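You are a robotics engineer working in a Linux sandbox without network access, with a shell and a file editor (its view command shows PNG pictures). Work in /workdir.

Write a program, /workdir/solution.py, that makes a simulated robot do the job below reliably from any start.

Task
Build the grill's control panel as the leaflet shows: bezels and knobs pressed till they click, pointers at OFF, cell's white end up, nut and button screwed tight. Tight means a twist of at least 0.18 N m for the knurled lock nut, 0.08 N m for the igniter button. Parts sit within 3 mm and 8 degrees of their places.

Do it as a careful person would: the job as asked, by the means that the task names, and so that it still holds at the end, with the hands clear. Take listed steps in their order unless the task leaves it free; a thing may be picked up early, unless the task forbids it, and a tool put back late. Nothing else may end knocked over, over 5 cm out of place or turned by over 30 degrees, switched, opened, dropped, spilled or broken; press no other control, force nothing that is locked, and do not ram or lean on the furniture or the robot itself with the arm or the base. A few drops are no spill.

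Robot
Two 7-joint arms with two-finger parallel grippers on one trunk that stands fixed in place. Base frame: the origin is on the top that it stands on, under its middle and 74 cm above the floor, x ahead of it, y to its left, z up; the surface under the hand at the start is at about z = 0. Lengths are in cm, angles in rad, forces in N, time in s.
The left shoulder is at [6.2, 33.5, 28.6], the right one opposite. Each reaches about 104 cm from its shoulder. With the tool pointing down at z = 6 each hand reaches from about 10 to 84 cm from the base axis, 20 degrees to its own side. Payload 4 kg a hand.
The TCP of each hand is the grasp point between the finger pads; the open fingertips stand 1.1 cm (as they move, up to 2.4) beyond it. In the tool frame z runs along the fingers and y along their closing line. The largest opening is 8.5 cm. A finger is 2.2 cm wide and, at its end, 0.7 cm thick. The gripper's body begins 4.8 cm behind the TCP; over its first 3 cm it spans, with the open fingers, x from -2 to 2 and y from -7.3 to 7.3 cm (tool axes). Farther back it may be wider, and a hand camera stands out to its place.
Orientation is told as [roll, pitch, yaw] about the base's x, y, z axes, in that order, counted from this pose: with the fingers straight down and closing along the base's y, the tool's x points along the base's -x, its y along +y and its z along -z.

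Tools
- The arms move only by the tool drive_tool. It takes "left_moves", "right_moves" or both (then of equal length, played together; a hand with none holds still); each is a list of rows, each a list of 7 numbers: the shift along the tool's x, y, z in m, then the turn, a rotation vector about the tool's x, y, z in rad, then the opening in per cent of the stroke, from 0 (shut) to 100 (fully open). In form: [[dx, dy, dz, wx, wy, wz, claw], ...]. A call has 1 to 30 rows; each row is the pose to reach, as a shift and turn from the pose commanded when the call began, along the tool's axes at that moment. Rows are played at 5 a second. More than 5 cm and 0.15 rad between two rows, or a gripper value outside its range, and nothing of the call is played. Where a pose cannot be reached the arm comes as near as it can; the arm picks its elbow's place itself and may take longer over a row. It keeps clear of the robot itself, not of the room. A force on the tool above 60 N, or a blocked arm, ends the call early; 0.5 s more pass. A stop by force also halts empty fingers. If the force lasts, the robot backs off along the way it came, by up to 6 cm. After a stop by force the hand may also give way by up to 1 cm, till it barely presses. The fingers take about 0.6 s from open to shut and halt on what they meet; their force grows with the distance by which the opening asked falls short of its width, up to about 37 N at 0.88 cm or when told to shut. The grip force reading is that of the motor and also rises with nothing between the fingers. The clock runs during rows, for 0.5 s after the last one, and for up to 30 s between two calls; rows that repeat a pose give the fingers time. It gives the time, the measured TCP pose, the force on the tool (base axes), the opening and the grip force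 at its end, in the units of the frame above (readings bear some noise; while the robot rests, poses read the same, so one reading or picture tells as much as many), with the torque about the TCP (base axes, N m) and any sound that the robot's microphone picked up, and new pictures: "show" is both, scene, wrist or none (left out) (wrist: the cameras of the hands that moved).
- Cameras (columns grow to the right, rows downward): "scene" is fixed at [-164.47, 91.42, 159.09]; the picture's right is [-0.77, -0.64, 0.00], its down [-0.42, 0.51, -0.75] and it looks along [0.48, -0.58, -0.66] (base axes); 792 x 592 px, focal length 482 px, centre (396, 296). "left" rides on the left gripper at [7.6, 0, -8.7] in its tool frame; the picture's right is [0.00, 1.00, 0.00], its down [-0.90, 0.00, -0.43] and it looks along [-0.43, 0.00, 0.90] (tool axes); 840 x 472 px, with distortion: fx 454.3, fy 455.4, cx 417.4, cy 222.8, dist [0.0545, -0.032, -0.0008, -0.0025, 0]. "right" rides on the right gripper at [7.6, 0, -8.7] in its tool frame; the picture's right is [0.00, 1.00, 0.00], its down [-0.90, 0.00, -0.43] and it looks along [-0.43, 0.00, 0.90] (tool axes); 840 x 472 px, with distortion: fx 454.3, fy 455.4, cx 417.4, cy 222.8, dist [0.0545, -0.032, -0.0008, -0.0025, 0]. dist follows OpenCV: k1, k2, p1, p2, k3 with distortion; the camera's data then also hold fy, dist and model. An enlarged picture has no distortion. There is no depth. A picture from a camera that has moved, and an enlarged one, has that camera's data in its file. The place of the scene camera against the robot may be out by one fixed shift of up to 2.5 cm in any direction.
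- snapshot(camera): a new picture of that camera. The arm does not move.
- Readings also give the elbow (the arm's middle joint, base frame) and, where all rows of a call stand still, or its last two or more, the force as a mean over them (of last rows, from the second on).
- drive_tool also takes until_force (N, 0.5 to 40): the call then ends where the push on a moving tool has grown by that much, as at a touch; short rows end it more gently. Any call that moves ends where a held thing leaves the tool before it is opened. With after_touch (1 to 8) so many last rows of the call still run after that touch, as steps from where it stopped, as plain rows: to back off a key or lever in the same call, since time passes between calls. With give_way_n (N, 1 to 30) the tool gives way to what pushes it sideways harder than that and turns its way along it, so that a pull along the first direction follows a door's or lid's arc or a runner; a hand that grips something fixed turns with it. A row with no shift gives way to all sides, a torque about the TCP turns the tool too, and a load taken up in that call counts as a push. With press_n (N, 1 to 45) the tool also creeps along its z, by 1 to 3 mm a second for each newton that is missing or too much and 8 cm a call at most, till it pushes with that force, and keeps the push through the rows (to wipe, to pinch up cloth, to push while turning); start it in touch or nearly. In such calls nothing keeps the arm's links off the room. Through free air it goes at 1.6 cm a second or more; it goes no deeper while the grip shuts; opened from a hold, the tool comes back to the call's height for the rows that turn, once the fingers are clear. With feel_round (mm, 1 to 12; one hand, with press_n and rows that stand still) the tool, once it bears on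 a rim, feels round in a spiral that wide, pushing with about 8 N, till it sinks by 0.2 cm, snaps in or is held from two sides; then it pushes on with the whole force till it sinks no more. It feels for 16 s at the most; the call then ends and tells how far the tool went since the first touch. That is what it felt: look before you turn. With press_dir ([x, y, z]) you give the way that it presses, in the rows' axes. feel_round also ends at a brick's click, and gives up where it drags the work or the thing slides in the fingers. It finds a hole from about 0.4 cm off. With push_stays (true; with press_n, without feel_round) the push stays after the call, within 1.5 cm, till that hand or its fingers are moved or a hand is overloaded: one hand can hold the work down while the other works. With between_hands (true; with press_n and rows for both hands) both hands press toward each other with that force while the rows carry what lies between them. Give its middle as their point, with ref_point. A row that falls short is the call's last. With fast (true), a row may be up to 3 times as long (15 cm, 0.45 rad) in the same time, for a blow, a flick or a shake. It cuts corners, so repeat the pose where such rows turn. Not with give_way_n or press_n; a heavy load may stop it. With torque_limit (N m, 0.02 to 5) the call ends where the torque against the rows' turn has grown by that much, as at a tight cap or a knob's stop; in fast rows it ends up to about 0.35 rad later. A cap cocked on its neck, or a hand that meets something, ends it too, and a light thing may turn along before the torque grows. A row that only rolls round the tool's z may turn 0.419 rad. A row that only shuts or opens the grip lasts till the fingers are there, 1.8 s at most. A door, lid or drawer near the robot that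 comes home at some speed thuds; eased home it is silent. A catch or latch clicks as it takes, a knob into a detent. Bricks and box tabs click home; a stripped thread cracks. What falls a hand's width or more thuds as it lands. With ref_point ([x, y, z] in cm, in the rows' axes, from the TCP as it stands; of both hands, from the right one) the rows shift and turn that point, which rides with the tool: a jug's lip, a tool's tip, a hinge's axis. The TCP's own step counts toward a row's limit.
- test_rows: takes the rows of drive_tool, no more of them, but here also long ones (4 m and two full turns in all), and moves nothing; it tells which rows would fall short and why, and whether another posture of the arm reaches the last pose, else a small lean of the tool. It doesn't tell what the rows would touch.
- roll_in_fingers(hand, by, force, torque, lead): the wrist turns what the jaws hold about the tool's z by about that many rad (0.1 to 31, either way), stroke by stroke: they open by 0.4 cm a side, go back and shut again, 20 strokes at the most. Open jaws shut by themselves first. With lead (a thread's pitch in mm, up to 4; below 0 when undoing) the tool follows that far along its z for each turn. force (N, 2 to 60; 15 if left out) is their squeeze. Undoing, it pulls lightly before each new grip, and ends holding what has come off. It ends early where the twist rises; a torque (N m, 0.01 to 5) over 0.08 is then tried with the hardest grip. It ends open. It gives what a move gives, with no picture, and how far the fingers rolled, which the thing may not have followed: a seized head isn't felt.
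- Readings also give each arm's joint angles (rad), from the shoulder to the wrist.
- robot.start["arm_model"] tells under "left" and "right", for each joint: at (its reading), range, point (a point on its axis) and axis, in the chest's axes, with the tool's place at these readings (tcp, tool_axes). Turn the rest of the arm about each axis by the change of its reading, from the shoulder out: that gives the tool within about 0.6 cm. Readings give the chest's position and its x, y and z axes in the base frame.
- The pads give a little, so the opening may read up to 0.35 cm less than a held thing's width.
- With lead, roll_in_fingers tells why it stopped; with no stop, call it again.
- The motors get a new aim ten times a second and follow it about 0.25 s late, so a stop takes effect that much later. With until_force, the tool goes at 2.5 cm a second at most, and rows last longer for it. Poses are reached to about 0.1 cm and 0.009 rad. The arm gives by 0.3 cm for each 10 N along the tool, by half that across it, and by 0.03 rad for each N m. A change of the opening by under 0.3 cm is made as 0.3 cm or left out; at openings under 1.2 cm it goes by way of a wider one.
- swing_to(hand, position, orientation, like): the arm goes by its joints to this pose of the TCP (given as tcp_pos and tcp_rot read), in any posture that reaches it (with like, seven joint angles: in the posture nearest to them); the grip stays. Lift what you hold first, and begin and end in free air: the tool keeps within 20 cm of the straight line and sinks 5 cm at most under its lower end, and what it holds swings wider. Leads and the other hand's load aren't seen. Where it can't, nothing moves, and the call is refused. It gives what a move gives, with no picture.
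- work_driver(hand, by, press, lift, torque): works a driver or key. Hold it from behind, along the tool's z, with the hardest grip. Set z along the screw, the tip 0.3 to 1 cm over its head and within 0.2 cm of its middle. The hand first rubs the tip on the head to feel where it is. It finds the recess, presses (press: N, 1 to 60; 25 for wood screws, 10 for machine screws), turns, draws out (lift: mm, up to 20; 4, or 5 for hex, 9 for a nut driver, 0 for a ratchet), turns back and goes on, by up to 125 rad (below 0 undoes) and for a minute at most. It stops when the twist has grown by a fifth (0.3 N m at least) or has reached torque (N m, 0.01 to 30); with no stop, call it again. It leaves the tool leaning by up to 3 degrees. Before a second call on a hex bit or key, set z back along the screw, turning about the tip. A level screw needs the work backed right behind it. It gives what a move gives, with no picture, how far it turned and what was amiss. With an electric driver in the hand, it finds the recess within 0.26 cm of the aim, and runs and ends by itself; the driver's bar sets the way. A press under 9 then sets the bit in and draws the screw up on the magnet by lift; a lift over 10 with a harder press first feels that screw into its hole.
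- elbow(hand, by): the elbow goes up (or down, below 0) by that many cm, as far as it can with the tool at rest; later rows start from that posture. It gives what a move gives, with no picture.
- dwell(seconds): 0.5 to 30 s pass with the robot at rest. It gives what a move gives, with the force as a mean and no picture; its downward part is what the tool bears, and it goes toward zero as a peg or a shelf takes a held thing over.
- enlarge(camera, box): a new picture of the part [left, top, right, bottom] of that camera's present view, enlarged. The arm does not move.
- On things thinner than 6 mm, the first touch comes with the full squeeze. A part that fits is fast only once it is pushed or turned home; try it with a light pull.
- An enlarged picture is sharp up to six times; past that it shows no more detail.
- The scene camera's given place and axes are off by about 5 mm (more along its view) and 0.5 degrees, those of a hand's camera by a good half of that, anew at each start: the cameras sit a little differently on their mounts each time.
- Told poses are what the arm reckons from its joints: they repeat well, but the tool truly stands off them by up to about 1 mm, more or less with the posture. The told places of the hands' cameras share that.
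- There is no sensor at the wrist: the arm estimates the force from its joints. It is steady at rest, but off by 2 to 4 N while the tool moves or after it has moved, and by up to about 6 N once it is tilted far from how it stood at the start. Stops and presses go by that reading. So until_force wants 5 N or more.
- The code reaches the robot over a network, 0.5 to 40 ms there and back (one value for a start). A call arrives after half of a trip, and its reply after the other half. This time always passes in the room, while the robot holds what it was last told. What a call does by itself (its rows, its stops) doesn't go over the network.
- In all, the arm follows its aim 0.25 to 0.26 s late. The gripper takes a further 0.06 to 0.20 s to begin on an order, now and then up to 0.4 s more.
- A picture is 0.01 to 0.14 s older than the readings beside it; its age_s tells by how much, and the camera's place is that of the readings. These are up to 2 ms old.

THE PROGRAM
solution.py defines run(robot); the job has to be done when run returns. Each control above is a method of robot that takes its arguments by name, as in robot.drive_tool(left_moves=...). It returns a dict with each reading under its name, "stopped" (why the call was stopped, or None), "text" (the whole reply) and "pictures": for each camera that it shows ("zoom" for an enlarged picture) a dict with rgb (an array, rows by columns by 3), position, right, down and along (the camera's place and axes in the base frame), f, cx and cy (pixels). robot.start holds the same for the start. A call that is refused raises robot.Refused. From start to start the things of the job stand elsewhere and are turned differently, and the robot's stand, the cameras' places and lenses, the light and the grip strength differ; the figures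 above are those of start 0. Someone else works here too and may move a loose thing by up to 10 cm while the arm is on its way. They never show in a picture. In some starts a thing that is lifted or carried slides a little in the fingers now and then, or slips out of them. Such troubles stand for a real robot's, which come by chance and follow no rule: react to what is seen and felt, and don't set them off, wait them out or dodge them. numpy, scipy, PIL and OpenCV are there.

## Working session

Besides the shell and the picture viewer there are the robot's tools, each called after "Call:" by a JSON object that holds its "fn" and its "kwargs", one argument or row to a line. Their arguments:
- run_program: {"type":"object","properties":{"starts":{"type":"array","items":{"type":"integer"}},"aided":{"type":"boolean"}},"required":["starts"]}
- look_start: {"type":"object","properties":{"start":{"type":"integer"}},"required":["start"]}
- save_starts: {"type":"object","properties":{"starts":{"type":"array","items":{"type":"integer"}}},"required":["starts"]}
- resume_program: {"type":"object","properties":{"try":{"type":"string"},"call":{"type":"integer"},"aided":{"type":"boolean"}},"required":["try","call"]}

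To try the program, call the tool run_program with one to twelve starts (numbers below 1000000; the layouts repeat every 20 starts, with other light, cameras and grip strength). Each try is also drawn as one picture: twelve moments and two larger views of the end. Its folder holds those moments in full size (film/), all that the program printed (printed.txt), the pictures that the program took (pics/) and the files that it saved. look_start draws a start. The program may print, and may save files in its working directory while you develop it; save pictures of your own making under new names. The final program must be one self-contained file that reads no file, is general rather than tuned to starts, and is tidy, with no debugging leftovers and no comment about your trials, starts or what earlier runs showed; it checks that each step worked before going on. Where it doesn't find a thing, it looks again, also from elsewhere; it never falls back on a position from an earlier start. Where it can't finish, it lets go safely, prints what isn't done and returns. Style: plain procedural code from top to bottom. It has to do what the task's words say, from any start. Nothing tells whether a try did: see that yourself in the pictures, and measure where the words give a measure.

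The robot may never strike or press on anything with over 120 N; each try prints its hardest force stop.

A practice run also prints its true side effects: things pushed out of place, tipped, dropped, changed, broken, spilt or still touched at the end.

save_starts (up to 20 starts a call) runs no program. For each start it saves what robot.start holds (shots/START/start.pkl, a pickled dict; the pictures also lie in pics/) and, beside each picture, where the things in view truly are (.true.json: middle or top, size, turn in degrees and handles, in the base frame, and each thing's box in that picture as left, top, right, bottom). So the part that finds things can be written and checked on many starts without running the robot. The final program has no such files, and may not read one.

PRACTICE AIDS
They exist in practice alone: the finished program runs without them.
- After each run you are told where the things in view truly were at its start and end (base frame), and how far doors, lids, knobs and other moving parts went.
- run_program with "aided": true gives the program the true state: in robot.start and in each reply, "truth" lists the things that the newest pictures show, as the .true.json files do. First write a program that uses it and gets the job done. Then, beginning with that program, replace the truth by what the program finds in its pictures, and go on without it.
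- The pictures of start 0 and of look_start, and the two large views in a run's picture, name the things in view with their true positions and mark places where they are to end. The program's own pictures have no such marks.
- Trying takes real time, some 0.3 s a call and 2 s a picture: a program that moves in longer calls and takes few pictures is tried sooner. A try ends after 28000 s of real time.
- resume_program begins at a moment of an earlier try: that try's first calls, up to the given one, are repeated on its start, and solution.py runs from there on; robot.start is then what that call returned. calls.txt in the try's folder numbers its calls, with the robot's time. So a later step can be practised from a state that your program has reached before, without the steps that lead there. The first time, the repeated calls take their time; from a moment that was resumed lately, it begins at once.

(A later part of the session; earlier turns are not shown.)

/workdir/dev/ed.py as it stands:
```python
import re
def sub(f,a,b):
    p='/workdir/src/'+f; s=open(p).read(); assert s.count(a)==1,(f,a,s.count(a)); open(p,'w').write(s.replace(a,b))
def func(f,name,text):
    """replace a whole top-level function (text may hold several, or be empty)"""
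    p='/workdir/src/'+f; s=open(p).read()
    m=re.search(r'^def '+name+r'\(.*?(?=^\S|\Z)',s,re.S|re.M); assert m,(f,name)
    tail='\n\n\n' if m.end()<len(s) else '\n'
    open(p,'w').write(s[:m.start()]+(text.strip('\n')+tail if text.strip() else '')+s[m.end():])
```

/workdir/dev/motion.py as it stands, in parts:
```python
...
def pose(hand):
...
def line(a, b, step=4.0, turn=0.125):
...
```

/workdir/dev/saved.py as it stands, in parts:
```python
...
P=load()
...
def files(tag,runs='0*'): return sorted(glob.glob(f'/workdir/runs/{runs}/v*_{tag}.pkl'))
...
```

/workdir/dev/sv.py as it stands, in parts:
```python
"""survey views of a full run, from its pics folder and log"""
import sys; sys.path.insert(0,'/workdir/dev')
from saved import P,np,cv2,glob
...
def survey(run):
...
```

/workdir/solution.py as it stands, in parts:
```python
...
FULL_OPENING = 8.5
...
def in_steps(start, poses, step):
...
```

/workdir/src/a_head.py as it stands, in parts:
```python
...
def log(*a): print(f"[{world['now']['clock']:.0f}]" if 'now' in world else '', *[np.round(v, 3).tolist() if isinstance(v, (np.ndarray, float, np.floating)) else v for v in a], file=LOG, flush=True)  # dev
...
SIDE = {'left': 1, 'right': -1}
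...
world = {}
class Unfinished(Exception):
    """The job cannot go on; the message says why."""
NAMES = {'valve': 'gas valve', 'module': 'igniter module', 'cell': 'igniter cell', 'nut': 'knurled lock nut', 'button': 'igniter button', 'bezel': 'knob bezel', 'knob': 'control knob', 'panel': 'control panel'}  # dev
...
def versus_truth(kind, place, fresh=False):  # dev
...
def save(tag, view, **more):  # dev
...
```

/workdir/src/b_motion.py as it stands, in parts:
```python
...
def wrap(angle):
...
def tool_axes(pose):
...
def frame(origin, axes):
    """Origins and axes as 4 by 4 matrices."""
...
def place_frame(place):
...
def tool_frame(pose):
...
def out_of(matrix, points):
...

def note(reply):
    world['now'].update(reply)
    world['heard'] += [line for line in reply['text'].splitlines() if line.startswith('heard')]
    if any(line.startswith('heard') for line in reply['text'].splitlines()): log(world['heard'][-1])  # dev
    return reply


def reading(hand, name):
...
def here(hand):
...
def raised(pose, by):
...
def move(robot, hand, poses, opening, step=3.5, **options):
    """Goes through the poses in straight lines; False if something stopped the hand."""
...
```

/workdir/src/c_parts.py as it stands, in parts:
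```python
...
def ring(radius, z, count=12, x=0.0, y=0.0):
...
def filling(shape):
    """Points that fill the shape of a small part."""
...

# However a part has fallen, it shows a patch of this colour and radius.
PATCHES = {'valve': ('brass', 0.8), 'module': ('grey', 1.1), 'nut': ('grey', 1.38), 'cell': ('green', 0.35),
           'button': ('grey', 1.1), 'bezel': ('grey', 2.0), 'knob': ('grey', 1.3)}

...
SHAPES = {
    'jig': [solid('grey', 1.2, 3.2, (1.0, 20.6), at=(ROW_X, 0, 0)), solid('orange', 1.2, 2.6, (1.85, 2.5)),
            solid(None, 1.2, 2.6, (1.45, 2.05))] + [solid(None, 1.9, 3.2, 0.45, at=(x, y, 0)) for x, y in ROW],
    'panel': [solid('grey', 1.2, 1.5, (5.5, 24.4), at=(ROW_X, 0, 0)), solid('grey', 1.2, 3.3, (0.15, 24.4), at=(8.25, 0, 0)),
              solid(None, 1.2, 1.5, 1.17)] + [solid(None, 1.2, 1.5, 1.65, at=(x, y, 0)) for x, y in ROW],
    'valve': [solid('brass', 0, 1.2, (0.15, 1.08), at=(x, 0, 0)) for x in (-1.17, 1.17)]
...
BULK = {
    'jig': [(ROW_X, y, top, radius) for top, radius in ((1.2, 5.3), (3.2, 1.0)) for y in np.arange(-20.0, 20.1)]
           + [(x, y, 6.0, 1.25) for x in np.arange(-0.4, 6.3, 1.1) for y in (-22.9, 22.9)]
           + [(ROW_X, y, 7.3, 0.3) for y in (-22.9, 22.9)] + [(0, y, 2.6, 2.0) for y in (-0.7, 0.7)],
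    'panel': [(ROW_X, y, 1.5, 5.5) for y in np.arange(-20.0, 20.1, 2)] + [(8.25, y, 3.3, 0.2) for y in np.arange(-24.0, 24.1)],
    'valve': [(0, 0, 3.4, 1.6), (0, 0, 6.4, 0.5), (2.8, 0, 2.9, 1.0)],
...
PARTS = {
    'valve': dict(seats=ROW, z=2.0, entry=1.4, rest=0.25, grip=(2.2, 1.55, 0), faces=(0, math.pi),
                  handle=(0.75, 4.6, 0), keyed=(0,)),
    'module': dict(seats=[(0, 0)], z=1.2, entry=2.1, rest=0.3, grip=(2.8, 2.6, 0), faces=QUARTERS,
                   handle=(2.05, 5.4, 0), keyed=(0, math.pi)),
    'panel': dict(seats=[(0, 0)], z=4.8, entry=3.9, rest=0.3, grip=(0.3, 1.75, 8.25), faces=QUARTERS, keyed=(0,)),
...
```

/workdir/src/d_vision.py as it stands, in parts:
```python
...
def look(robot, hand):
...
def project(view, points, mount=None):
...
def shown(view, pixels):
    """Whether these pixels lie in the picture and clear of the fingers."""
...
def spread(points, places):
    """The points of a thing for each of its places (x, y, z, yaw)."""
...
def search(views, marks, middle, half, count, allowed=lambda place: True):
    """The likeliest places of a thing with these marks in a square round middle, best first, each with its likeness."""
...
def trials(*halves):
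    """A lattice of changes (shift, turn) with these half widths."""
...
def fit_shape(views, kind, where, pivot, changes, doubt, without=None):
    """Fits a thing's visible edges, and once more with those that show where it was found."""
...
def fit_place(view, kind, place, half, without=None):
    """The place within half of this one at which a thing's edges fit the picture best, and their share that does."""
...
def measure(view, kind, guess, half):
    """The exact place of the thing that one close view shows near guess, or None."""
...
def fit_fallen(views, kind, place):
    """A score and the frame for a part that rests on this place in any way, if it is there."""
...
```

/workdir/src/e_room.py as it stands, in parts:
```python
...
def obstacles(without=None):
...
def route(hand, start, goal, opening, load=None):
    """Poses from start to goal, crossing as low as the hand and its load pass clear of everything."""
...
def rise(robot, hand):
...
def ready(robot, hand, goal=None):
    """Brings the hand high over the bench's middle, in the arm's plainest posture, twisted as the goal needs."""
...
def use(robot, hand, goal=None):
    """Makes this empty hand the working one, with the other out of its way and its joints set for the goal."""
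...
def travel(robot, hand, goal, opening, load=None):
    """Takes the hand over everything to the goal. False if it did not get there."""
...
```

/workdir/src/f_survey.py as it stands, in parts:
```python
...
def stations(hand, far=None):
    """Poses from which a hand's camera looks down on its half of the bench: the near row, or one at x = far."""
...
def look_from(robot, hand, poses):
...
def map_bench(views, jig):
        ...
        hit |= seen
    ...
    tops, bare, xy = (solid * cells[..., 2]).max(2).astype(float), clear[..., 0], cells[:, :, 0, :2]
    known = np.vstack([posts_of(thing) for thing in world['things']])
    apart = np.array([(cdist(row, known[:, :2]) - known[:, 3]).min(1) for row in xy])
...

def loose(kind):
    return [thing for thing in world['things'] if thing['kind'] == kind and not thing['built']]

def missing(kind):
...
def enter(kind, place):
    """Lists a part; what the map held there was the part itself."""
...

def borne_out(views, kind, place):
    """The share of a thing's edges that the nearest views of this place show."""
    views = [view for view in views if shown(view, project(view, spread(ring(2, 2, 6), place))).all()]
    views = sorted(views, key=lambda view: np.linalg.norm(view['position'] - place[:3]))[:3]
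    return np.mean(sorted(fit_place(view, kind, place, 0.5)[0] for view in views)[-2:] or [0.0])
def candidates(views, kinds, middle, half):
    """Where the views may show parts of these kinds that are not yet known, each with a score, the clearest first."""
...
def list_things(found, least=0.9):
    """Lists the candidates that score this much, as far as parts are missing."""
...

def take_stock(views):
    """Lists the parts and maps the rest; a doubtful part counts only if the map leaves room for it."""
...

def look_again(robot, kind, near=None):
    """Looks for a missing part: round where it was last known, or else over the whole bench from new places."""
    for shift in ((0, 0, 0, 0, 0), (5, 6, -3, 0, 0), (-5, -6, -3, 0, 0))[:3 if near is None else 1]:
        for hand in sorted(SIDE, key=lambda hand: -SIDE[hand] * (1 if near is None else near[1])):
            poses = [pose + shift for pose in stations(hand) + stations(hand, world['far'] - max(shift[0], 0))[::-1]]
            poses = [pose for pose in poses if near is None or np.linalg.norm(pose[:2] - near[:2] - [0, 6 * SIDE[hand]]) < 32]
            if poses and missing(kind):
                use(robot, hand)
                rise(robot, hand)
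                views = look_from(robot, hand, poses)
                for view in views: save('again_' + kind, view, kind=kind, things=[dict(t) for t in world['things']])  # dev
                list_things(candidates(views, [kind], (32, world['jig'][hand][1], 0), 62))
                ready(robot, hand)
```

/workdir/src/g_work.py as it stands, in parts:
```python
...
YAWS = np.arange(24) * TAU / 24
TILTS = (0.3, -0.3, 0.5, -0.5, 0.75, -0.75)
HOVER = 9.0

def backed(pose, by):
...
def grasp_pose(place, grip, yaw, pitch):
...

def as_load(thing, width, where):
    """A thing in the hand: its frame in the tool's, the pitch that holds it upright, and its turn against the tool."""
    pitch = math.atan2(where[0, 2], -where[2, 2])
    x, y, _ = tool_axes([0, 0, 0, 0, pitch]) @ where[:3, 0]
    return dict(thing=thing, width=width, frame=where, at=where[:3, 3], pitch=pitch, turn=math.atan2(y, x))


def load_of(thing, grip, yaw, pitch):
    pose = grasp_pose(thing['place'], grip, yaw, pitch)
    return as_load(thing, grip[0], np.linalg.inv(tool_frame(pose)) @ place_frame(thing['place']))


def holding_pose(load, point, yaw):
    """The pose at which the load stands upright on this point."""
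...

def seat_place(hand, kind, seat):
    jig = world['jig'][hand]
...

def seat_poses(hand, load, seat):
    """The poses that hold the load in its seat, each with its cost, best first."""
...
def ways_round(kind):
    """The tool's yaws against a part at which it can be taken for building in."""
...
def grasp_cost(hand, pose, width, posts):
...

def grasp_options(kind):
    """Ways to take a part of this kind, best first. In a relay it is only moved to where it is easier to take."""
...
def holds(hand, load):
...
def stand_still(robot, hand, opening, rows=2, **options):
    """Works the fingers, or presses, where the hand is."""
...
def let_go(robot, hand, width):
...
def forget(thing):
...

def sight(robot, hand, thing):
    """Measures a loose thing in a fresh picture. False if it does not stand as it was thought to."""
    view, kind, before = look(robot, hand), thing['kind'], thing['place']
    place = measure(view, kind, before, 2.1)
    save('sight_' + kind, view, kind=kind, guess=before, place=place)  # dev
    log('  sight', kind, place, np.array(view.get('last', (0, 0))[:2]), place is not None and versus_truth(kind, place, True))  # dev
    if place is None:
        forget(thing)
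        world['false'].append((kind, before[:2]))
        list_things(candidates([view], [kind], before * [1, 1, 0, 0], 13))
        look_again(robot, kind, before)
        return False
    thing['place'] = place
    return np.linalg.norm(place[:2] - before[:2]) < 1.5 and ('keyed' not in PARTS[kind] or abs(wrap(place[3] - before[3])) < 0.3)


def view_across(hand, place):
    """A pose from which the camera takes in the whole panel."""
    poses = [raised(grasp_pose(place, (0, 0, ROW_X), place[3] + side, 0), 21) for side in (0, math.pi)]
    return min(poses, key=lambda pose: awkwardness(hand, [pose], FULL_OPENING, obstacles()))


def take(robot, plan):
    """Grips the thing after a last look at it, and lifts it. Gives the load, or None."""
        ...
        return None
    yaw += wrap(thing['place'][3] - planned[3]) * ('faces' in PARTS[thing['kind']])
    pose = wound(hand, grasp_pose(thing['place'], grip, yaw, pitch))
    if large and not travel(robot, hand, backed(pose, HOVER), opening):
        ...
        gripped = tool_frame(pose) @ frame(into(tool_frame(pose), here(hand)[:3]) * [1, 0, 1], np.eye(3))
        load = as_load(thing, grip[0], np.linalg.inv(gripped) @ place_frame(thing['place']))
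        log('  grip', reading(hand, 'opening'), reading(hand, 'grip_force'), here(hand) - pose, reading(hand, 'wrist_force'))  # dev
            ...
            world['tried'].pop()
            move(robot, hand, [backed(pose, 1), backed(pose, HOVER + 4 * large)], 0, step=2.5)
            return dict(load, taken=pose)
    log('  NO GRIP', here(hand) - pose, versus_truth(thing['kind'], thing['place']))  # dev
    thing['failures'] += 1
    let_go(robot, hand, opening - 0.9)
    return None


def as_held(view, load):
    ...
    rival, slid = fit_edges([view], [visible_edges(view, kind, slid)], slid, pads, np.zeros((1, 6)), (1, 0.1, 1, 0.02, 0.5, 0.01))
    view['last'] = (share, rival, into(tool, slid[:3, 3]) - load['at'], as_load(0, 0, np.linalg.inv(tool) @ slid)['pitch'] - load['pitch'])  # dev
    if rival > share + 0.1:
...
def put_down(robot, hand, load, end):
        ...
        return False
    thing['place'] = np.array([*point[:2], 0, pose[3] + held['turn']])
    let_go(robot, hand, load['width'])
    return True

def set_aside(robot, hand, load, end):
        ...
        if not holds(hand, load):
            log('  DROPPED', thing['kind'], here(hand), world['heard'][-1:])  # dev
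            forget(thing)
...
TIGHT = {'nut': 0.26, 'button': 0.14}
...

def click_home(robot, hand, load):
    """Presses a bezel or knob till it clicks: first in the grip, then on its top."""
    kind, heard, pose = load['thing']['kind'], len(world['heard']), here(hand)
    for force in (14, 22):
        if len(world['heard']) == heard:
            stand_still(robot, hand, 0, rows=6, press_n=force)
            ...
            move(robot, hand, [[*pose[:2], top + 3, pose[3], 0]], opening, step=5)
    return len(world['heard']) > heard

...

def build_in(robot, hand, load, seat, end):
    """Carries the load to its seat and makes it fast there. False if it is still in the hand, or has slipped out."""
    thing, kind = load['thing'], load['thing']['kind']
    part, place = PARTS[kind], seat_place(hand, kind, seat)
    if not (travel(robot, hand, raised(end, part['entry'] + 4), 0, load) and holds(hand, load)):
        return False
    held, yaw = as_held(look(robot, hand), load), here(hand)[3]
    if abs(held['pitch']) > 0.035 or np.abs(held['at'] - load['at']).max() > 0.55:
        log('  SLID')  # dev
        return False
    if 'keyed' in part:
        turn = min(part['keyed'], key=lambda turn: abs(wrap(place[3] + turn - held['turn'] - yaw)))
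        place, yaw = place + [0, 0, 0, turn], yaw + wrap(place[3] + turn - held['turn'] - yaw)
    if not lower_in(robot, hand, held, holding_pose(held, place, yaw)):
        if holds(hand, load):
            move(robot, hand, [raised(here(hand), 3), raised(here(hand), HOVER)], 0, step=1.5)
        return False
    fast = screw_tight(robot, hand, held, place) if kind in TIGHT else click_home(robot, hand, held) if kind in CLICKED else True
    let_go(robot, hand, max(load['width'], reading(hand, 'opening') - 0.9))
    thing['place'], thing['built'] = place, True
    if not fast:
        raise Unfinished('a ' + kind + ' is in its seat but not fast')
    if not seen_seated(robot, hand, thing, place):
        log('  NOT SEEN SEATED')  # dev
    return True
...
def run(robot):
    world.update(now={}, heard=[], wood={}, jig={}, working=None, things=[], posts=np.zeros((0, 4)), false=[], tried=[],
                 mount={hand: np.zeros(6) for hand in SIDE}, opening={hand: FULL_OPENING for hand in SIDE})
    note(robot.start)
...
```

```bash
cd /workdir && cat > /tmp/e.py <<'EOF'
import sys; sys.path.insert(0,'/workdir/dev')
from ed import *
C,D,E,F,G='c_parts.py','d_vision.py','e_room.py','f_survey.py','g_work.py'
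func(E,'posts_of','''def frame_of(thing):
    """A thing's own frame; a fallen one has a lie, which is that frame counted from its place."""
    return place_frame(thing['place']) @ thing.get('lie', np.eye(4))


def posts_of(thing):
    if 'lie' in thing:
        return np.insert(out_of(frame_of(thing), filling(SHAPES[thing['kind']])[::5]), 3, 0.3, axis=1) + [0, 0, 0.2, 0]
    bulk = np.array(BULK[thing['kind']], float)
    return np.column_stack([spread(bulk, thing['place']), bulk[:, 3]])
''')
func(F,'enter','''def enter(kind, place, **more):
    """Lists a part; what the map held there was the part itself."""
    thing, posts = dict(kind=kind, place=place, built=False, failures=0, relays=0, **more), world['posts']
    own = posts_of(thing)
    apart = (cdist(posts[:, :2], own[:, :2]) - own[:, 3]).min(1)
    world['posts'] = posts[(apart > 2.0) | (posts[:, 2] > own[:, 2].max() + 3) | (posts[:, 3] > 0)]
    world['things'].append(thing)
''')
func(F,'is_free','''def sought_in_vain(kind, place):
    return sum(kind == other and np.linalg.norm(place[:2] - spot) < 2 for other, spot in world['false']) > 1


def is_free(kind, place):
    """Whether a part could stand there: on the bench, where nothing else is known and it was not sought in vain."""
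    if sought_in_vain(kind, place) or 'bench' in world and np.linalg.norm(world['bench'] - place[:2], axis=1).min() > 1.5:
        return False
    taken = np.vstack([posts_of(thing) for thing in world['things']] + [world['posts'][world['posts'][:, 2] > 9]])
    return kind == 'panel' or (np.linalg.norm(taken[:, :2] - place[:2], axis=1) > np.maximum(taken[:, 3] + 0.3, 0.8)).all()


def nearest_views(views, place):
    views = [view for view in views if shown(view, project(view, spread(ring(2, 2, 6), place))).all()]
    return sorted(views, key=lambda view: np.linalg.norm(view['position'] - place[:3]))[:3]
''')
func(F,'borne_out','''def borne_out(views, kind, place):
    """The share of a thing's edges that the nearest views of this place show."""
    return np.mean(sorted(fit_place(view, kind, place, 0.5)[0] for view in nearest_views(views, place))[-2:] or [0.0])
''')
sub(F,'''def take_stock(views):''','''def as_fallen(kind, where):
    """The place of a part in this frame, such that its handle is taken as if it stood there, and its lie."""
    height = PARTS[kind].get('handle', PARTS[kind]['grip'])[1]
    x, y, z = out_of(where, np.array([[0, 0, height + 1]]))[0]
    lowest = out_of(where, filling(SHAPES[kind]))[:, 2].min()
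    place = np.array([x, y, max(z - 1, lowest + 0.1, 0.2) - height, math.atan2(where[1, 2], where[0, 2])])
    return dict(place=place, lie=np.linalg.inv(place_frame(place)) @ where)


def could_rest(place):
    """Whether a part could rest at this height there: on the bench or a known thing, and not inside one."""
    posts = obstacles()
    aside = np.linalg.norm(posts[:, :2] - place[:2], axis=1) - np.maximum(posts[:, 3], 0.9)
    return posts[aside < -0.2, 2].max(initial=0) - 0.5 < place[2] < posts[aside < 1.5, 2].max(initial=0) + 0.5


def list_fallen(views, kind):
    """Lists a lost part that lies on the bench, the jig or the panel, or sits loosely in its seat."""
    (colour, radius), last, fits = PATCHES[kind], world['lost'][kind], []
    patches = [patch for z in (0, 1.4, 3.0, 6.3)
               for patch in search(views, ([(colour, ring(radius, 1.1), 1)], []), (30, last[1], z), 65, 150, could_rest)]
    spots = [place for _, place in sorted(patches, key=lambda patch: math.dist(patch[1][:2], last[:2]) - 12 * patch[0])]
    seats = [np.array([*spread(np.array([[*seat, PARTS[kind]['z'] + 0.5]]), world['jig']['left'])[0], 0]) for seat in PARTS[kind]['seats']]
    known = [thing['place'][:2] for thing in world['things'] if not thing['built'] or thing['kind'] == kind]
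    for spot in [seat for seat in seats if math.dist(seat[:2], last[:2]) < 3] + spots[:14]:
        near = nearest_views(views, spot)
        if len(near) > 1:
            score, where = fit_fallen(near, kind, spot)
            fallen = as_fallen(kind, where)
            log('   fallen?', kind, spot[:3], score, where[:3, 3], 'tilt', math.acos(np.clip(where[2, 2], -1, 1)))  # dev
            if all(math.dist(where[:2, 3], other) > 1.5 for other in known) and not sought_in_vain(kind, fallen['place']):
                fits.append((score, dict(fallen, views=near)))
    score, fallen = max(fits, key=lambda fit: fit[0], default=(0, None))
    if score > 0.3:
        log('found fallen', kind, score, fallen['place'])  # dev
        enter(kind, **fallen)


def take_stock(views):''')
func(F,'look_again','''def look_again(robot, kind, near=None):
    """Looks for a missing part: round where it was last known, or else over the whole bench from new places."""
    if near is not None:
        world['lost'][kind] = near
    for shift in ((0, 0, 0, 0, 0), (5, 6, -3, 0, 0), (-5, -6, -3, 0, 0))[:3 if near is None else 1]:
        views = []
        for hand in sorted(SIDE, key=lambda hand: -SIDE[hand] * (1 if near is None else near[1])):
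            poses = [pose + shift for pose in stations(hand) + stations(hand, world['far'] - max(shift[0], 0))[::-1]]
            poses = [pose for pose in poses if near is None or np.linalg.norm(pose[:2] - near[:2] - [0, 6 * SIDE[hand]]) < 36]
            if poses and missing(kind):
                use(robot, hand)
                rise(robot, hand)
                views += look_from(robot, hand, poses)
                for view in views[-len(poses):]: save('again_' + kind, view, kind=kind, things=[{k: v for k, v in t.items() if k != 'views'} for t in world['things']], near=near)  # dev
                list_things(candidates(views, [kind], (32, world['jig'][hand][1], 0), 62))
                ready(robot, hand)
        if views and missing(kind) and kind in world['lost'] and kind in PATCHES:
            list_fallen(views, kind)
''')
sub(G,"false=[], tried=[],\n","false=[], tried=[], lost={},\n")
EOF
python3 /tmp/e.py; cat dev/sv.py | head -30; ls /tmp/world_*.pkl | tr '\n' ' '; ls runs/022_start45/*again* | xargs -n1 basename | tr '\n' ' '; grep -n "DROPPED" -A3 runs/022_start45/log.txt runs/019_start3/log.txt | cut -c1-220
```

```text
"""survey views of a full run, from its pics folder and log"""
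import sys; sys.path.insert(0,'/workdir/dev')
from saved import P,np,cv2,glob
import json,re,data2
from scipy.spatial.transform import Rotation as Rot
CAM=np.column_stack([[0,1,0],[-0.9,0,-0.43],[-0.43,0,0.9]]); CAM=CAM/np.linalg.norm(CAM,axis=0)
def pic_view(f,opening=8.5):
    d=json.load(open(f)); d['rgb']=np.ascontiguousarray(cv2.imread(f[:-4]+'png')[...,::-1]); hand=f.split('_')[-1][:-5]
    A=np.column_stack([d['right'],d['down'],d['along']])@CAM.T; r,p,y=Rot.from_matrix(A*[-1,1,-1]).as_euler('xyz')
    return P['as_view'](d,hand,np.array([*(d['position']-A@[7.6,0,-8.7]),y,p,r]),opening)
def survey(run):
    F=[f for f in sorted(glob.glob(f'/workdir/runs/{run}/pics/*.json')) if not f.split('/')[-1].startswith('000')][:32]
    V=[v for v in map(pic_view,F) if v['tool'][2]>30][:20]
    W=P['world']; W['mount']={}; W['jig']={}
    for l in open(f'/workdir/runs/{run}/log.txt'):
        if 'calibrated' in l:
            a,b,j=[json.loads(x) for x in re.findall(r'\[[^\[\]]*,[^\[\]]*\]',l)]; h=l.split()[2]; W['mount'][h]=np.r_[a,np.array(b)/1000]; W['jig'][h]=np.array(j)
    W['wood']={h:P['wood_hue']([v for v in V if v['hand']==h][:5]) for h in P['SIDE']}
    W['shoulders']={'left':np.array([6.2,33.5,28.6]),'right':np.array([6.2,-33.5,28.6])}
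    W.update(things=[dict(kind='jig',place=W['jig']['left'],built=True)],posts=np.zeros((0,4)),false=[],tried=[],working=None)
    return V,data2.parts(int(run.split('start')[1]))
/tmp/world_019_start1.pkl /tmp/world_019_start4.pkl /tmp/world_019_start6.pkl /tmp/world_019_start7.pkl /tmp/world_021_start1.pkl /tmp/world_021_start14.pkl /tmp/world_021_start17.pkl /tmp/world_021_start2.pkl /tmp/world_021_start3.pkl /tmp/world_021_start5.pkl /tmp/world_021_start8.pkl /tmp/world_021_start9.pkl v016_again_valve.pkl v017_again_valve.pkl v018_again_valve.pkl v019_again_valve.pkl v020_again_valve.pkl v021_again_valve.pkl v022_again_valve.pkl v023_again_valve.pkl v024_again_valve.pkl v025_again_valve.pkl v026_again_valve.pkl v027_again_valve.pkl v028_again_valve.pkl v029_again_valve.pkl v030_again_valve.pkl v031_again_valve.pkl v032_again_valve.pkl v033_again_valve.pkl v034_again_valve.pkl v035_again_valve.pkl v036_again_valve.pkl v037_again_valve.pkl v038_again_valve.pkl v039_again_valve.pkl v040_again_valve.pkl v041_again_valve.pkl v042_again_valve.pkl v043_again_valve.pkl v044_again_valve.pkl v045_again_valve.pkl v046_again_valve.pkl v047_again_valve.pkl v048_again_valve.pkl v049_again_valve.pkl v050_again_valve.pkl v051_again_valve.pkl v052_again_valve.pkl v053_again_valve.pkl v054_again_valve.pkl v055_again_valve.pkl v056_again_valve.pkl v057_again_valve.pkl v058_again_valve.pkl v059_again_valve.pkl v060_again_valve.pkl v061_again_valve.pkl v062_again_valve.pkl v063_again_valve.pkl v064_again_valve.pkl v065_again_valve.pkl v066_again_valve.pkl v067_again_valve.pkl v068_again_valve.pkl v069_again_valve.pkl v070_again_valve.pkl v071_again_valve.pkl v072_again_valve.pkl v073_again_valve.pkl v074_again_valve.pkl v075_again_valve.pkl v076_again_valve.pkl v077_again_valve.pkl v078_again_valve.pkl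 v079_again_valve.pkl v080_again_valve.pkl v081_again_valve.pkl v082_again_valve.pkl v083_again_valve.pkl v084_again_valve.pkl v085_again_valve.pkl v086_again_valve.pkl v087_again_valve.pkl v088_again_valve.pkl v089_again_valve.pkl v090_again_valve.pkl v091_again_valve.pkl v092_again_valve.pkl v093_again_valve.pkl v094_again_valve.pkl v095_again_valve.pkl v096_again_valve.pkl v097_again_valve.pkl v098_again_valve.pkl v099_again_valve.pkl v100_again_valve.pkl v101_again_valve.pkl v102_again_valve.pkl v103_again_valve.pkl v104_again_valve.pkl v105_again_valve.pkl v106_again_valve.pkl v107_again_valve.pkl v108_again_valve.pkl v109_again_valve.pkl v110_again_valve.pkl v111_again_valve.pkl v112_again_valve.pkl v113_again_valve.pkl v114_again_valve.pkl v115_again_valve.pkl v116_again_valve.pkl v117_again_valve.pkl v118_again_valve.pkl v119_again_valve.pkl v120_again_valve.pkl v121_again_valve.pkl v122_again_valve.pkl v123_again_valve.pkl v124_again_valve.pkl v125_again_valve.pkl v126_again_valve.pkl v127_again_valve.pkl v128_again_valve.pkl v129_again_valve.pkl v130_again_valve.pkl v131_again_valve.pkl v132_again_valve.pkl v133_again_valve.pkl v134_again_valve.pkl v135_again_valve.pkl v136_again_valve.pkl v137_again_valve.pkl v138_again_valve.pkl v139_again_valve.pkl v140_again_valve.pkl runs/022_start45/log.txt:57:[396]   DROPPED valve [20.44, 42.11, 15.82, 3.733, -0.297] []
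runs/022_start45/log.txt-58-[399]   truth []
runs/022_start45/log.txt-59-[704]   NO PLAN []
runs/022_start45/log.txt-60-[992]   NO PLAN []
```

```bash
cd /workdir && cat > /tmp/e.py <<'EOF'
import sys; sys.path.insert(0,'/workdir/dev')
from ed import *
C,D,E,F,G='c_parts.py','d_vision.py','e_room.py','f_survey.py','g_work.py'
sub(F,"""    place = np.array([x, y, max(z - 1, lowest + 0.1, 0.2) - height, math.atan2(where[1, 2], where[0, 2])])
""","""    leaning = math.atan2(where[1, 2], where[0, 2]) if abs(where[2, 2]) < 0.96 else 0.0
    place = np.array([x, y, max(z - 1, lowest + 0.1, 0.2) - height, leaning])
""")
sub(F,"fits.append((score, dict(fallen, views=near)))","fits.append((score, fallen))")
sub(F,"things=[{k: v for k, v in t.items() if k != 'views'} for t in world['things']]","things=[dict(t) for t in world['things']]")
sub(G,"""TILTS = (0.3, -0.3, 0.5, -0.5, 0.75, -0.75)
""","""PITCHES = (0, 0.3, -0.3, 0.5, -0.5, 0.75, -0.75)
""")
func(G,'as_load','''def as_load(thing, width, where):
    """A thing in the hand, from its frame in the tool's.

    The pitch holds it upright but for the tilt that is left; then at is its foot, and turn its yaw against the tool's."""
    upright = math.atan2(where[0, 2], -where[2, 2])
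    pitch = upright if -0.8 < upright < 1.2 else float(np.clip(upright, -0.65, 1.15))
    axes, tilt = tool_axes([0, 0, 0, 0, pitch]), abs(upright - pitch)
    x, y, _ = axes @ where[:3, 0]
    at = where[:3, 3] - axes[2] * BULK[thing['kind']][0][3] * math.sin(tilt)
    return dict(thing=thing, width=width, frame=where, at=at, pitch=pitch, tilt=tilt, turn=math.atan2(y, x))
''')
sub(G,"np.linalg.inv(tool_frame(pose)) @ place_frame(thing['place']))","np.linalg.inv(tool_frame(pose)) @ frame_of(thing))")
sub(G,"as_load(0, 0, ","as_load(load['thing'], 0, ")
func(G,'grasp_options','''def grips_on(thing):
    """The ways to close on a thing: a grip, the tool's yaw and pitch, and a cost that is 0 where it can be built in so."""
    part, turn = PARTS[thing['kind']], thing['place'][3]
    if 'lie' in thing:
        # A fallen part comes first; the hand takes it from one end and swings it up.
        grip, yaws = part.get('handle', part['grip']), (turn, turn + math.pi) if abs(thing['lie'][2, 2]) < 0.96 else YAWS
        loads = [(yaw, pitch, load_of(thing, grip, yaw, pitch)) for pitch in (*PITCHES, -0.6, 0.95, 1.1) for yaw in yaws]
        return [(grip, yaw, pitch, abs(pitch) + 2 * abs(load['pitch']) + 12 * load['tilt'] - 50)
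                for yaw, pitch, load in loads if load['tilt'] < 1.45]
    grips = [(part['grip'], turn + ways_round(thing['kind']), 0)] + ([(part['handle'], YAWS, 2)] if 'handle' in part else [])
    return [(grip, yaw, pitch, extra + 3 * abs(pitch)) for grip, yaws, extra in grips for pitch in PITCHES for yaw in yaws]


def grasp_options(kind):
    """Ways to take a part of this kind, best first. In a relay it is only moved to where it is easier to take."""
    at_seat, options = world['seat costs'], []
    for thing, hand in itertools.product(loose(kind), SIDE):
        posts = obstacles(thing)
        for (grip, yaw, pitch, extra), seat_cost in zip(grips_on(thing), itertools.cycle(at_seat[hand])):
            pose = grasp_pose(thing['place'], grip, yaw, pitch)
            cost = grasp_cost(hand, pose, grip[0], posts) + 0.3 * (hand != world['working']) + 3 * thing['failures']
            cost += 4 * sum(hand == other and np.abs(pose - tried).max() < 0.6 for other, tried in world['tried'])
            option = dict(thing=thing, hand=hand, grip=grip, yaw=yaw, pitch=pitch)
            if not extra:
                options.append(dict(option, cost=cost + seat_cost, relay=False))
            if kind != 'panel':
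                cost += min(at_seat[arm].min() for arm in SIDE) + 5 + 6 * thing['relays'] + extra
                options.append(dict(option, cost=cost, relay=True))
    return sorted((option for option in options if option['cost'] < math.inf), key=lambda option: option['cost'])
''')
func(G,'sight','''def sight(robot, hand, thing):
    """Measures a loose thing in a fresh picture. False if it is not there as it was thought to be."""
    view, kind, before = look(robot, hand), thing['kind'], thing['place']
    if 'lie' in thing:
        share, where = fit_shape([view], kind, frame_of(thing), frame(before[:3], np.eye(3)),
                                 trials(0.4, 0.4, 0.1, 0, 0, 0.1), (0.3, 0.3, 0.1, 0.03, 0.03, 0.1))
        save('sight_fallen', view, kind=kind, thing=dict(thing), where=where); log('  sight fallen', share, (where - frame_of(thing))[:3, 3], [(t['centre'], t['yaw'], t['tilt']) for t in world['now'].get('truth', []) if t['name'] == NAMES[kind] and math.dist(t['centre'][:2], before[:2]) < 6])  # dev
        thing.update(as_fallen(kind, where))
        place = thing['place'] if share > 0.27 else None
    else:
        place = measure(view, kind, before, 2.1)
        save('sight_' + kind, view, kind=kind, guess=before, place=place)  # dev
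        log('  sight', kind, place, np.array(view.get('last', (0, 0))[:2]), place is not None and versus_truth(kind, place, True))  # dev
    if place is None:
        forget(thing)
        world['false'].append((kind, before[:2]))
        list_things(candidates([view], [kind], before * [1, 1, 0, 0], 13))
        look_again(robot, kind, before)
        return False
    thing['place'] = place
    turn_counts = 'keyed' in PARTS[kind] or 'lie' in thing
    return np.linalg.norm(place[:2] - before[:2]) < 1.5 and abs(wrap(place[3] - before[3])) * turn_counts < 0.3
''')
sub(G,"* ('faces' in PARTS[thing['kind']])\n    pose = wound","* ('faces' in PARTS[thing['kind']] or 'lie' in thing)\n    pose = wound")
sub(G,"np.linalg.inv(gripped) @ place_frame(thing['place']))","np.linalg.inv(gripped) @ frame_of(thing))")
sub(G,"move(robot, hand, [backed(pose, 1), backed(pose, HOVER + 4 * large)], 0, step=2.5)","move(robot, hand, [raised(pose, 1 + 2 * abs(pitch)), raised(backed(pose, HOVER + 4 * large), 2 * abs(pitch))], 0, step=2.5)")
sub(G,"""    thing['place'] = np.array([*point[:2], 0, pose[3] + held['turn']])
""","""    thing['place'] = np.array([*point[:2], 0, pose[3] + held['turn']])
    thing.pop('lie', None)
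""")
sub(G,"""def click_home(robot, hand, load):
    \"\"\"Presses a bezel or knob till it clicks: first in the grip, then on its top.\"\"\"
    kind, heard, pose = load['thing']['kind'], len(world['heard']), here(hand)
""","""def click_home(robot, hand, load, clicks):
    \"\"\"Presses a bezel or knob till one more click than these is heard: first in the grip, then on its top.\"\"\"
    kind, pose = load['thing']['kind'], here(hand)
""")
s=open('/workdir/src/'+G).read()
s=s.replace("if len(world['heard']) == heard:","if world['clicks'] == clicks:").replace("return len(world['heard']) > heard","return world['clicks'] > clicks").replace(", world['heard'][-1:])",")").replace("now={}, heard=[],","now={}, clicks=0,")
open('/workdir/src/'+G,'w').write(s)
func('b_motion.py','note','''def note(reply):
    world['now'].update(reply)
    sounds = [line for line in reply['text'].splitlines() if line.startswith('heard')]
    world['clicks'] += any('snap' in sound or 'click' in sound for sound in sounds)
    if sounds: log(*sounds)  # dev
    return reply
''')
func(G,'build_in','''def build_in(robot, hand, load, seat, end):
    """Carries the load to its seat and makes it fast there. False if it is still in the hand, or lost."""
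    thing, kind, clicks = load['thing'], load['thing']['kind'], world['clicks']
    part, place = PARTS[kind], seat_place(hand, kind, seat)
    if not (travel(robot, hand, raised(end, part['entry'] + 4), 0, load) and holds(hand, load)):
        return False
    held, yaw = as_held(look(robot, hand), load), here(hand)[3]
    if abs(held['pitch']) > 0.035 or np.abs(held['at'] - load['at']).max() > 0.55:
        log('  SLID')  # dev
        return False
    if 'keyed' in part:
        turn = min(part['keyed'], key=lambda turn: abs(wrap(place[3] + turn - held['turn'] - yaw)))
        place, yaw = place + [0, 0, 0, turn], yaw + wrap(place[3] + turn - held['turn'] - yaw)
    fastened = kind in TIGHT or kind in CLICKED
    if not lower_in(robot, hand, held, holding_pose(held, place, yaw)) and (holds(hand, load) or fastened):
        move(robot, hand, [raised(here(hand), 3), raised(here(hand), HOVER)], 0, step=1.5)
        return False
    fast = not fastened or (screw_tight(robot, hand, held, place) if kind in TIGHT else click_home(robot, hand, held, clicks))
    let_go(robot, hand, max(load['width'], reading(hand, 'opening') - 0.9))
    thing['place'], thing['built'] = place, seen_seated(robot, hand, thing, place) or fastened
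    if not fast:
        raise Unfinished('a ' + kind + ' is in its seat but not fast')
    return thing['built']
''')
EOF
python3 /tmp/e.py; python3 build.py; python3 dev/check.py; grep -n "seen_seated" -A18 src/g_work.py | sed -n 1,5p
```

```text
1580 lines
unused short in rows_to
unused z in oblong
unused count in oblong
unused a in oblong
unused b in oblong
unused graze in edges_of
unused place in lambda
unused image in edge_hits
unused along in edge_hits
unused without in visible_edges
unused tip in visible_edges
unused middle in fit_edges
unused changes in pixels
unused along in pixels
unused kind in fit_shape
unused without in fit_shape
unused pixels in rightly_coloured
unused without in obstacles
unused hand in stations
unused points in misses
unused known in map_bench
unused kind in loose
unused colour in list_fallen
unused radius in list_fallen
unused shift in survey
unused posts in seat_poses
unused above in seat_poses
unused seat in seat_costs
unused loads in seat_costs
unused grip in spare_poses
unused grip in grips_on
unused yaws in grips_on
unused thing in forget
unused place in view_across
never used: ['json', 'os', 'time']
366:def seen_seated(robot, hand, thing, place):
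367-    """Whether a picture, from here or from the side, shows the part in its seat."""
368-    start = here(hand)
369-    for aside in (0, 4, -3):
370-        if aside:
```

```bash
cd /workdir && cat > /tmp/e.py <<'EOF'
import sys; sys.path.insert(0,'/workdir/dev')
from ed import *
G='g_work.py'
sub(G,"""    thing['place'], thing['built'] = place, seen_seated(robot, hand, thing, place) or fastened
    if not fast:
        raise Unfinished('a ' + kind + ' is in its seat but not fast')
    return thing['built']
""","""    if not fast:
        raise Unfinished('a ' + kind + ' is in its seat but not fast')
    thing['place'], thing['built'] = place, seen_seated(robot, hand, thing, place)
    if fastened and not thing['built']:
        print('A', kind, 'is fast, but the pictures do not confirm how it sits.')
        thing['built'] = True
    return thing['built']
""")
EOF
python3 /tmp/e.py; grep -h "seated knob" runs/02[12]_start*/log.txt | sed 's/.*\[\([^]]*\)\].*ERR.*/\1/; s/.*\[\([^]]*\)\] *$/\1/' | awk '{printf "%.0f ", $4*57.3}'; echo; cat dev/t_stock.py | head -20; timeout 500 python3 dev/t_stock.py 022_start45 | tail -3 | cut -c1-200
```

```text
-3 1 -1 2 1 -0 2 -1 -0 -3 -2 1 2 3 1 -2 1 -2 -0 -1 0 1 3 1 -0 1 1 2 2 -0 1 -2 1 -0 1 2 1 1 -0 -1 -0 0 -1 -0 1 
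import sys,time,resource,pickle,shutil,os; sys.path.insert(0,'/workdir/dev')
from sv import *
os.chdir('/tmp'); P['log']=lambda *a:None
for run in sys.argv[1:]:
    V,T=survey(run); W=P['world']; W.pop('bench',0); t=time.time(); P['take_stock'](V); shutil.copy('map.pkl',f'/tmp/map_{run}.pkl')
    ok=lambda k,p: any(q[0]==k and np.hypot(*(p[:2]-q[1:3]))<1.2 for q in T)
    print(run,'%.0fs'%(time.time()-t),resource.getrusage(0).ru_maxrss//1024,'MB',len(W['things'])-1,'wrong',[(t['kind'],t['place'][:2].round()) for t in W['things'][2:] if not ok(t['kind'],t['place'])],'low true',sorted((round(float(f[0]),2),f[1]) for f in W['dbg'] if ok(*f[1:]))[:2],'high false',sorted((round(float(f[0]),2),f[1]) for f in W['dbg'] if not ok(*f[1:]))[-2:],flush=True)
    pickle.dump({k:v for k,v in W.items() if k!='now'},open(f'/tmp/world_{run}.pkl','wb'))
022_start45 65s 426 MB 17 wrong [] low true [(1.42, 'valve'), (1.47, 'bezel')] high false [(0.85, 'nut'), (0.9, 'nut')]
```

```bash
cd /workdir && cat > dev/t_list.py <<'EOF'
import sys,time; sys.path.insert(0,'/workdir/dev')
from sv import *
from saved import *
W=P['world']; P['log']=lambda *a:print(*[np.round(v,2).tolist() if isinstance(v,(np.ndarray,float,np.floating)) else v for v in a],flush=True)
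if sys.argv[1]=='real':
    W.update(pickle.load(open('/tmp/world_022_start45.pkl','rb')))
    V=[view(f) for f in files('again_valve','022_start45')[:7]]
    print([v['tool'][:2].round().tolist() for v in V])
    W['things']=V[0]['things']; W['lost']={'valve':np.array([20.44,42.11,15.82])}
    t=time.time(); P['list_fallen'](V,'valve'); print(time.time()-t)
else:
    run=sys.argv[1]; V,T=survey(run); W.update(pickle.load(open(f'/tmp/world_{run}.pkl','rb')))
    P['enter']=lambda *a,**k:None
    for kind in sys.argv[2:]:
        out=[]; P['log']=lambda *a: out.append(a)
        W['lost']={kind:np.array([38,20,15])}; t=time.time(); P['list_fallen'](V,kind)
        print(run,kind,f'{time.time()-t:.0f}s',sorted([(round(float(a[3]),2),a[4].round().tolist()) for a in out if 'fallen?' in a[0]])[-3:],[round(a[2],2) for a in out if 'found' in a[0]],flush=True)
EOF
(python3 dev/t_list.py real; python3 dev/t_list.py 021_start3 valve cell button) > /tmp/f1.txt 2>&1 & python3 dev/t_list.py 022_start45 module nut bezel knob > /tmp/f2.txt 2>&1; wait; cat /tmp/f1.txt /tmp/f2.txt
```

```text
Still running in the background as job /tmp/bash_jobs.1000/833bacc6e5b5 (pid 7901).
```

```bash
cd /workdir; ls /tmp/bash_jobs.1000/833bacc6e5b5; cat /tmp/f1.txt /tmp/f2.txt | cut -c1-200; ps aux | grep t_list | head -3 | cut -c1-150
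```

```text
pid
rc
stderr
stdout
waiter
[[20.0, 62.0], [20.0, 52.0], [20.0, 40.0], [22.0, 24.0], [49.0, 60.0], [20.0, 62.0], [20.0, 52.0]]
   fallen? valve [16.93, 54.21, 0.0] 0.44 [18.21, 56.15, 1.0] tilt 1.64
   fallen? valve [18.55, 54.71, 0.0] 0.4 [18.22, 56.04, 0.29] tilt 1.46
   fallen? valve [22.55, 54.33, 6.3] 0.11 [22.1, 56.82, 3.93] tilt 1.28
   fallen? valve [30.9, 22.81, 6.3] 0.18 [31.61, 24.66, 6.84] tilt 1.79
   fallen? valve [32.35, 17.91, 1.4] 0.22 [31.76, 16.78, 5.06] tilt 1.96
   fallen? valve [32.0, 17.88, 3.0] 0.19 [31.69, 18.71, 5.34] tilt 1.74
found fallen valve 0.44 [16.37, 50.87, -4.4, -1.91]
152.20980143547058
021_start3 valve 405s [(0.31, [30.0, 9.0, 3.0]), (0.35, [13.0, 12.0, 5.0]), (0.37, [44.0, 24.0, 0.0])] [np.float64(0.31)]
021_start3 cell 18s [(0.35, [55.0, 39.0, 1.0]), (0.48, [55.0, 39.0, 2.0]), (0.57, [55.0, 39.0, 0.0])] []
021_start3 button 94s [(0.37, [48.0, 14.0, 4.0]), (0.4, [47.0, 16.0, 3.0]), (0.42, [48.0, 16.0, 4.0])] [np.float64(0.42)]
022_start45 module 289s [(0.35, [43.0, 19.0, 3.0]), (0.4, [40.0, 16.0, 3.0]), (0.4, [50.0, 19.0, 2.0])] [np.float64(0.4)]
022_start45 nut 36s [(0.2, [43.0, 28.0, 2.0]), (0.21, [49.0, 22.0, 1.0]), (0.23, [42.0, 14.0, 1.0])] []
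022_start45 bezel 63s [(0.18, [48.0, 21.0, 1.0]), (0.19, [45.0, 24.0, 2.0]), (0.2, [41.0, 27.0, 2.0])] []
022_start45 knob 108s [(0.22, [42.0, 15.0, 4.0]), (0.23, [39.0, 27.0, 4.0]), (0.29, [47.0, 22.0, 3.0])] []
agent     8050  0.0  0.0   4320  2700 ?        S    23:55   0:00 grep t_list
```

```bash
cd /workdir && cat > /tmp/e.py <<'EOF'
import sys; sys.path.insert(0,'/workdir/dev')
from ed import *
C,D,E,F,G='c_parts.py','d_vision.py','e_room.py','f_survey.py','g_work.py'
sub(C,"""# However a part has fallen, it shows a patch of this colour and radius.
PATCHES = {'valve': ('brass', 0.8), 'module': ('grey', 1.1), 'nut': ('grey', 1.38), 'cell': ('green', 0.35),
           'button': ('grey', 1.1), 'bezel': ('grey', 2.0), 'knob': ('grey', 1.3)}""",
"""# However a part has fallen, it shows a patch of this colour and radius, and its shape fits with this score.
FALLEN = {'valve': ('brass', 0.8, 0.33), 'module': ('grey', 1.1, 0.5), 'nut': ('grey', 1.38, 0.45),
          'cell': ('green', 0.35, 0.5), 'button': ('grey', 1.1, 0.44), 'bezel': ('grey', 2.0, 0.35),
          'knob': ('grey', 1.3, 0.4)}""")
func(F,'list_fallen','''def list_fallen(views, kind):
    """Lists a lost part that lies on the bench, the jig or the panel, or sits loosely in its seat."""
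    (colour, radius, least), last, best = FALLEN[kind], world['lost'][kind], None
    patches = [patch for z in (0, 1.4, 3.0, 6.3)
               for patch in search(views, ([(colour, ring(radius, 1.1), 1)], []), (30, last[1], z), 65, 150, could_rest)]
    spots = [place for _, place in sorted(patches, key=lambda patch: math.dist(patch[1][:2], last[:2]) - 12 * patch[0])]
    seats = [seat_place('left', kind, seat) + [0, 0, 0.5, 0] for seat in PARTS[kind]['seats']]
    known = [thing['place'][:2] for thing in world['things'] if not thing['built'] or thing['kind'] == kind]
    for spot in [seat for seat in seats if math.dist(seat[:2], last[:2]) < 3] + spots[:16]:
        near = nearest_views(views, spot)
        if len(near) > 1 and (best is None or math.dist(spot[:2], best['place'][:2]) < 6):
            score, where = fit_fallen(near, kind, spot)
            fallen = as_fallen(kind, where)
            log('   fallen?', kind, spot[:3], score, where[:3, 3], 'tilt', math.acos(np.clip(where[2, 2], -1, 1)))  # dev
            if score > least and (cdist([where[:2, 3]], known or [(-99, 0)]) > 1.5).all() and not sought_in_vain(kind, fallen['place']):
                least, best = score, fallen
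    if best:
        log('found fallen', kind, least, best['place'])  # dev
        enter(kind, **best)
''')
sub(F,"(cdist([where[:2, 3]], known or [(-99, 0)]) > 1.5).all() and not sought_in_vain(kind, fallen['place']):","new and not sought_in_vain(kind, fallen['place']):")
sub(F,"            fallen = as_fallen(kind, where)\n","            fallen, new = as_fallen(kind, where), all(math.dist(where[:2, 3], other) > 1.5 for other in known)\n")
sub(F,"kind in PATCHES","kind in FALLEN")
s=open('/workdir/src/'+G).read()
a=s.index("def seat_place"); b=s.index("def seat_poses"); body=s[a:b]
open('/workdir/src/'+G,'w').write(s[:a]+s[b:])
sub(F,"def loose(kind):",body+"def loose(kind):")
sub(G,"""    thing['failures'] += 1
    let_go(robot, hand, opening - 0.9)
""","""    thing['failures'] += 1
    let_go(robot, hand, opening - 0.9)
    if 'lie' in thing:
        seek(robot, thing)
""")
sub(G,"""        forget(thing)
        world['false'].append((kind, before[:2]))
        list_things(candidates([view], [kind], before * [1, 1, 0, 0], 13))
        look_again(robot, kind, before)
        return False
""","""        world['false'].append((kind, before[:2]))
        seek(robot, hand, thing, before)
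        return False
""")
sub(G,"""    if 'lie' in thing:
        seek(robot, thing)
""","""    if 'lie' in thing:
        world['false'].append((thing['kind'], thing['place'][:2]))
        seek(robot, hand, thing, thing['place'])
""")
sub(G,"""            forget(thing)
            move(robot, hand, [raised(here(hand), 3), raised(here(hand), max(3, 26 - here(hand)[2]))], reading(hand, 'opening'))
            stand_still(robot, hand, FULL_OPENING)
            view = look(robot, hand)
            save('dropped_' + thing['kind'], view, kind=thing['kind'], things=[dict(t) for t in world['things']]); log('  truth', [(t['centre'], t['yaw'], t['tilt']) for t in world['now'].get('truth', []) if t['name'] == NAMES[thing['kind']]])  # dev
            list_things(candidates([view], [thing['kind']], here(hand)[:4] * [1, 1, 0, 0], 18))
            look_again(robot, thing['kind'], here(hand))
            return
""","""            seek(robot, hand, thing, here(hand))
            return
""")
sub(G,"def sight(robot, hand, thing):",'''def seek(robot, hand, thing, near):
    """Looks for a part that has gone from near this place: first from above it, then from all round."""
    forget(thing)
    move(robot, hand, [raised(here(hand), 3), raised(here(hand), max(3, 26 - here(hand)[2]))], reading(hand, 'opening'))
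    stand_still(robot, hand, FULL_OPENING)
    view = look(robot, hand)
    save('dropped_' + thing['kind'], view, kind=thing['kind'], things=[dict(t) for t in world['things']]); log('  truth', [(t['centre'], t['yaw'], t['tilt']) for t in world['now'].get('truth', []) if t['name'] == NAMES[thing['kind']]])  # dev
    list_things(candidates([view], [thing['kind']], (*near[:2], 0), 18))
    look_again(robot, thing['kind'], near)


def sight(robot, hand, thing):''')
EOF
python3 /tmp/e.py; cat > dev/inject.py <<'EOF'


# ---- experiment: open the fingers in mid carry, once for each entry
START = int(os.getcwd().split('start')[1]); RNG = np.random.default_rng(START + 100)
DROPS = {0: ['valve', 'module', 'cell', 'knob'], 1: ['valve', 'nut', 'button', 'bezel', 'knob'], 2: ['valve', 'valve', 'module', 'bezel', 'button']}[START % 3]
plain_travel, plain_fill = travel, fill
def fill(robot, kind, seat):
    world['drop now'] = kind in DROPS and (len(PARTS[kind]['seats']) == 1 or PARTS[kind]['seats'].index(seat) in ((START % 4, (START + 2) % 4)[:DROPS.count(kind)]))
    plain_fill(robot, kind, seat)
def travel(robot, hand, goal, opening, load=None):
    if not (load and world['drop now']): return plain_travel(robot, hand, goal, opening, load)
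    world['drop now'] = False
    steps = in_steps(here(hand), route(hand, here(hand), goal, 0, load), 3.5)
    k = int(RNG.integers(len(steps) + 1))
    if k: move(robot, hand, steps[:k], 0)
    stand_still(robot, hand, load['width'] + 0.6); stand_still(robot, hand, 0)
    log('INJECTED', load['thing']['kind'], here(hand), k, len(steps))
    return False
EOF
python3 build.py; python3 dev/check.py | grep -v "^unused"; cat dev/inject.py >> solution.py
```

```text
1589 lines
never used: ['json', 'os', 'time']
```

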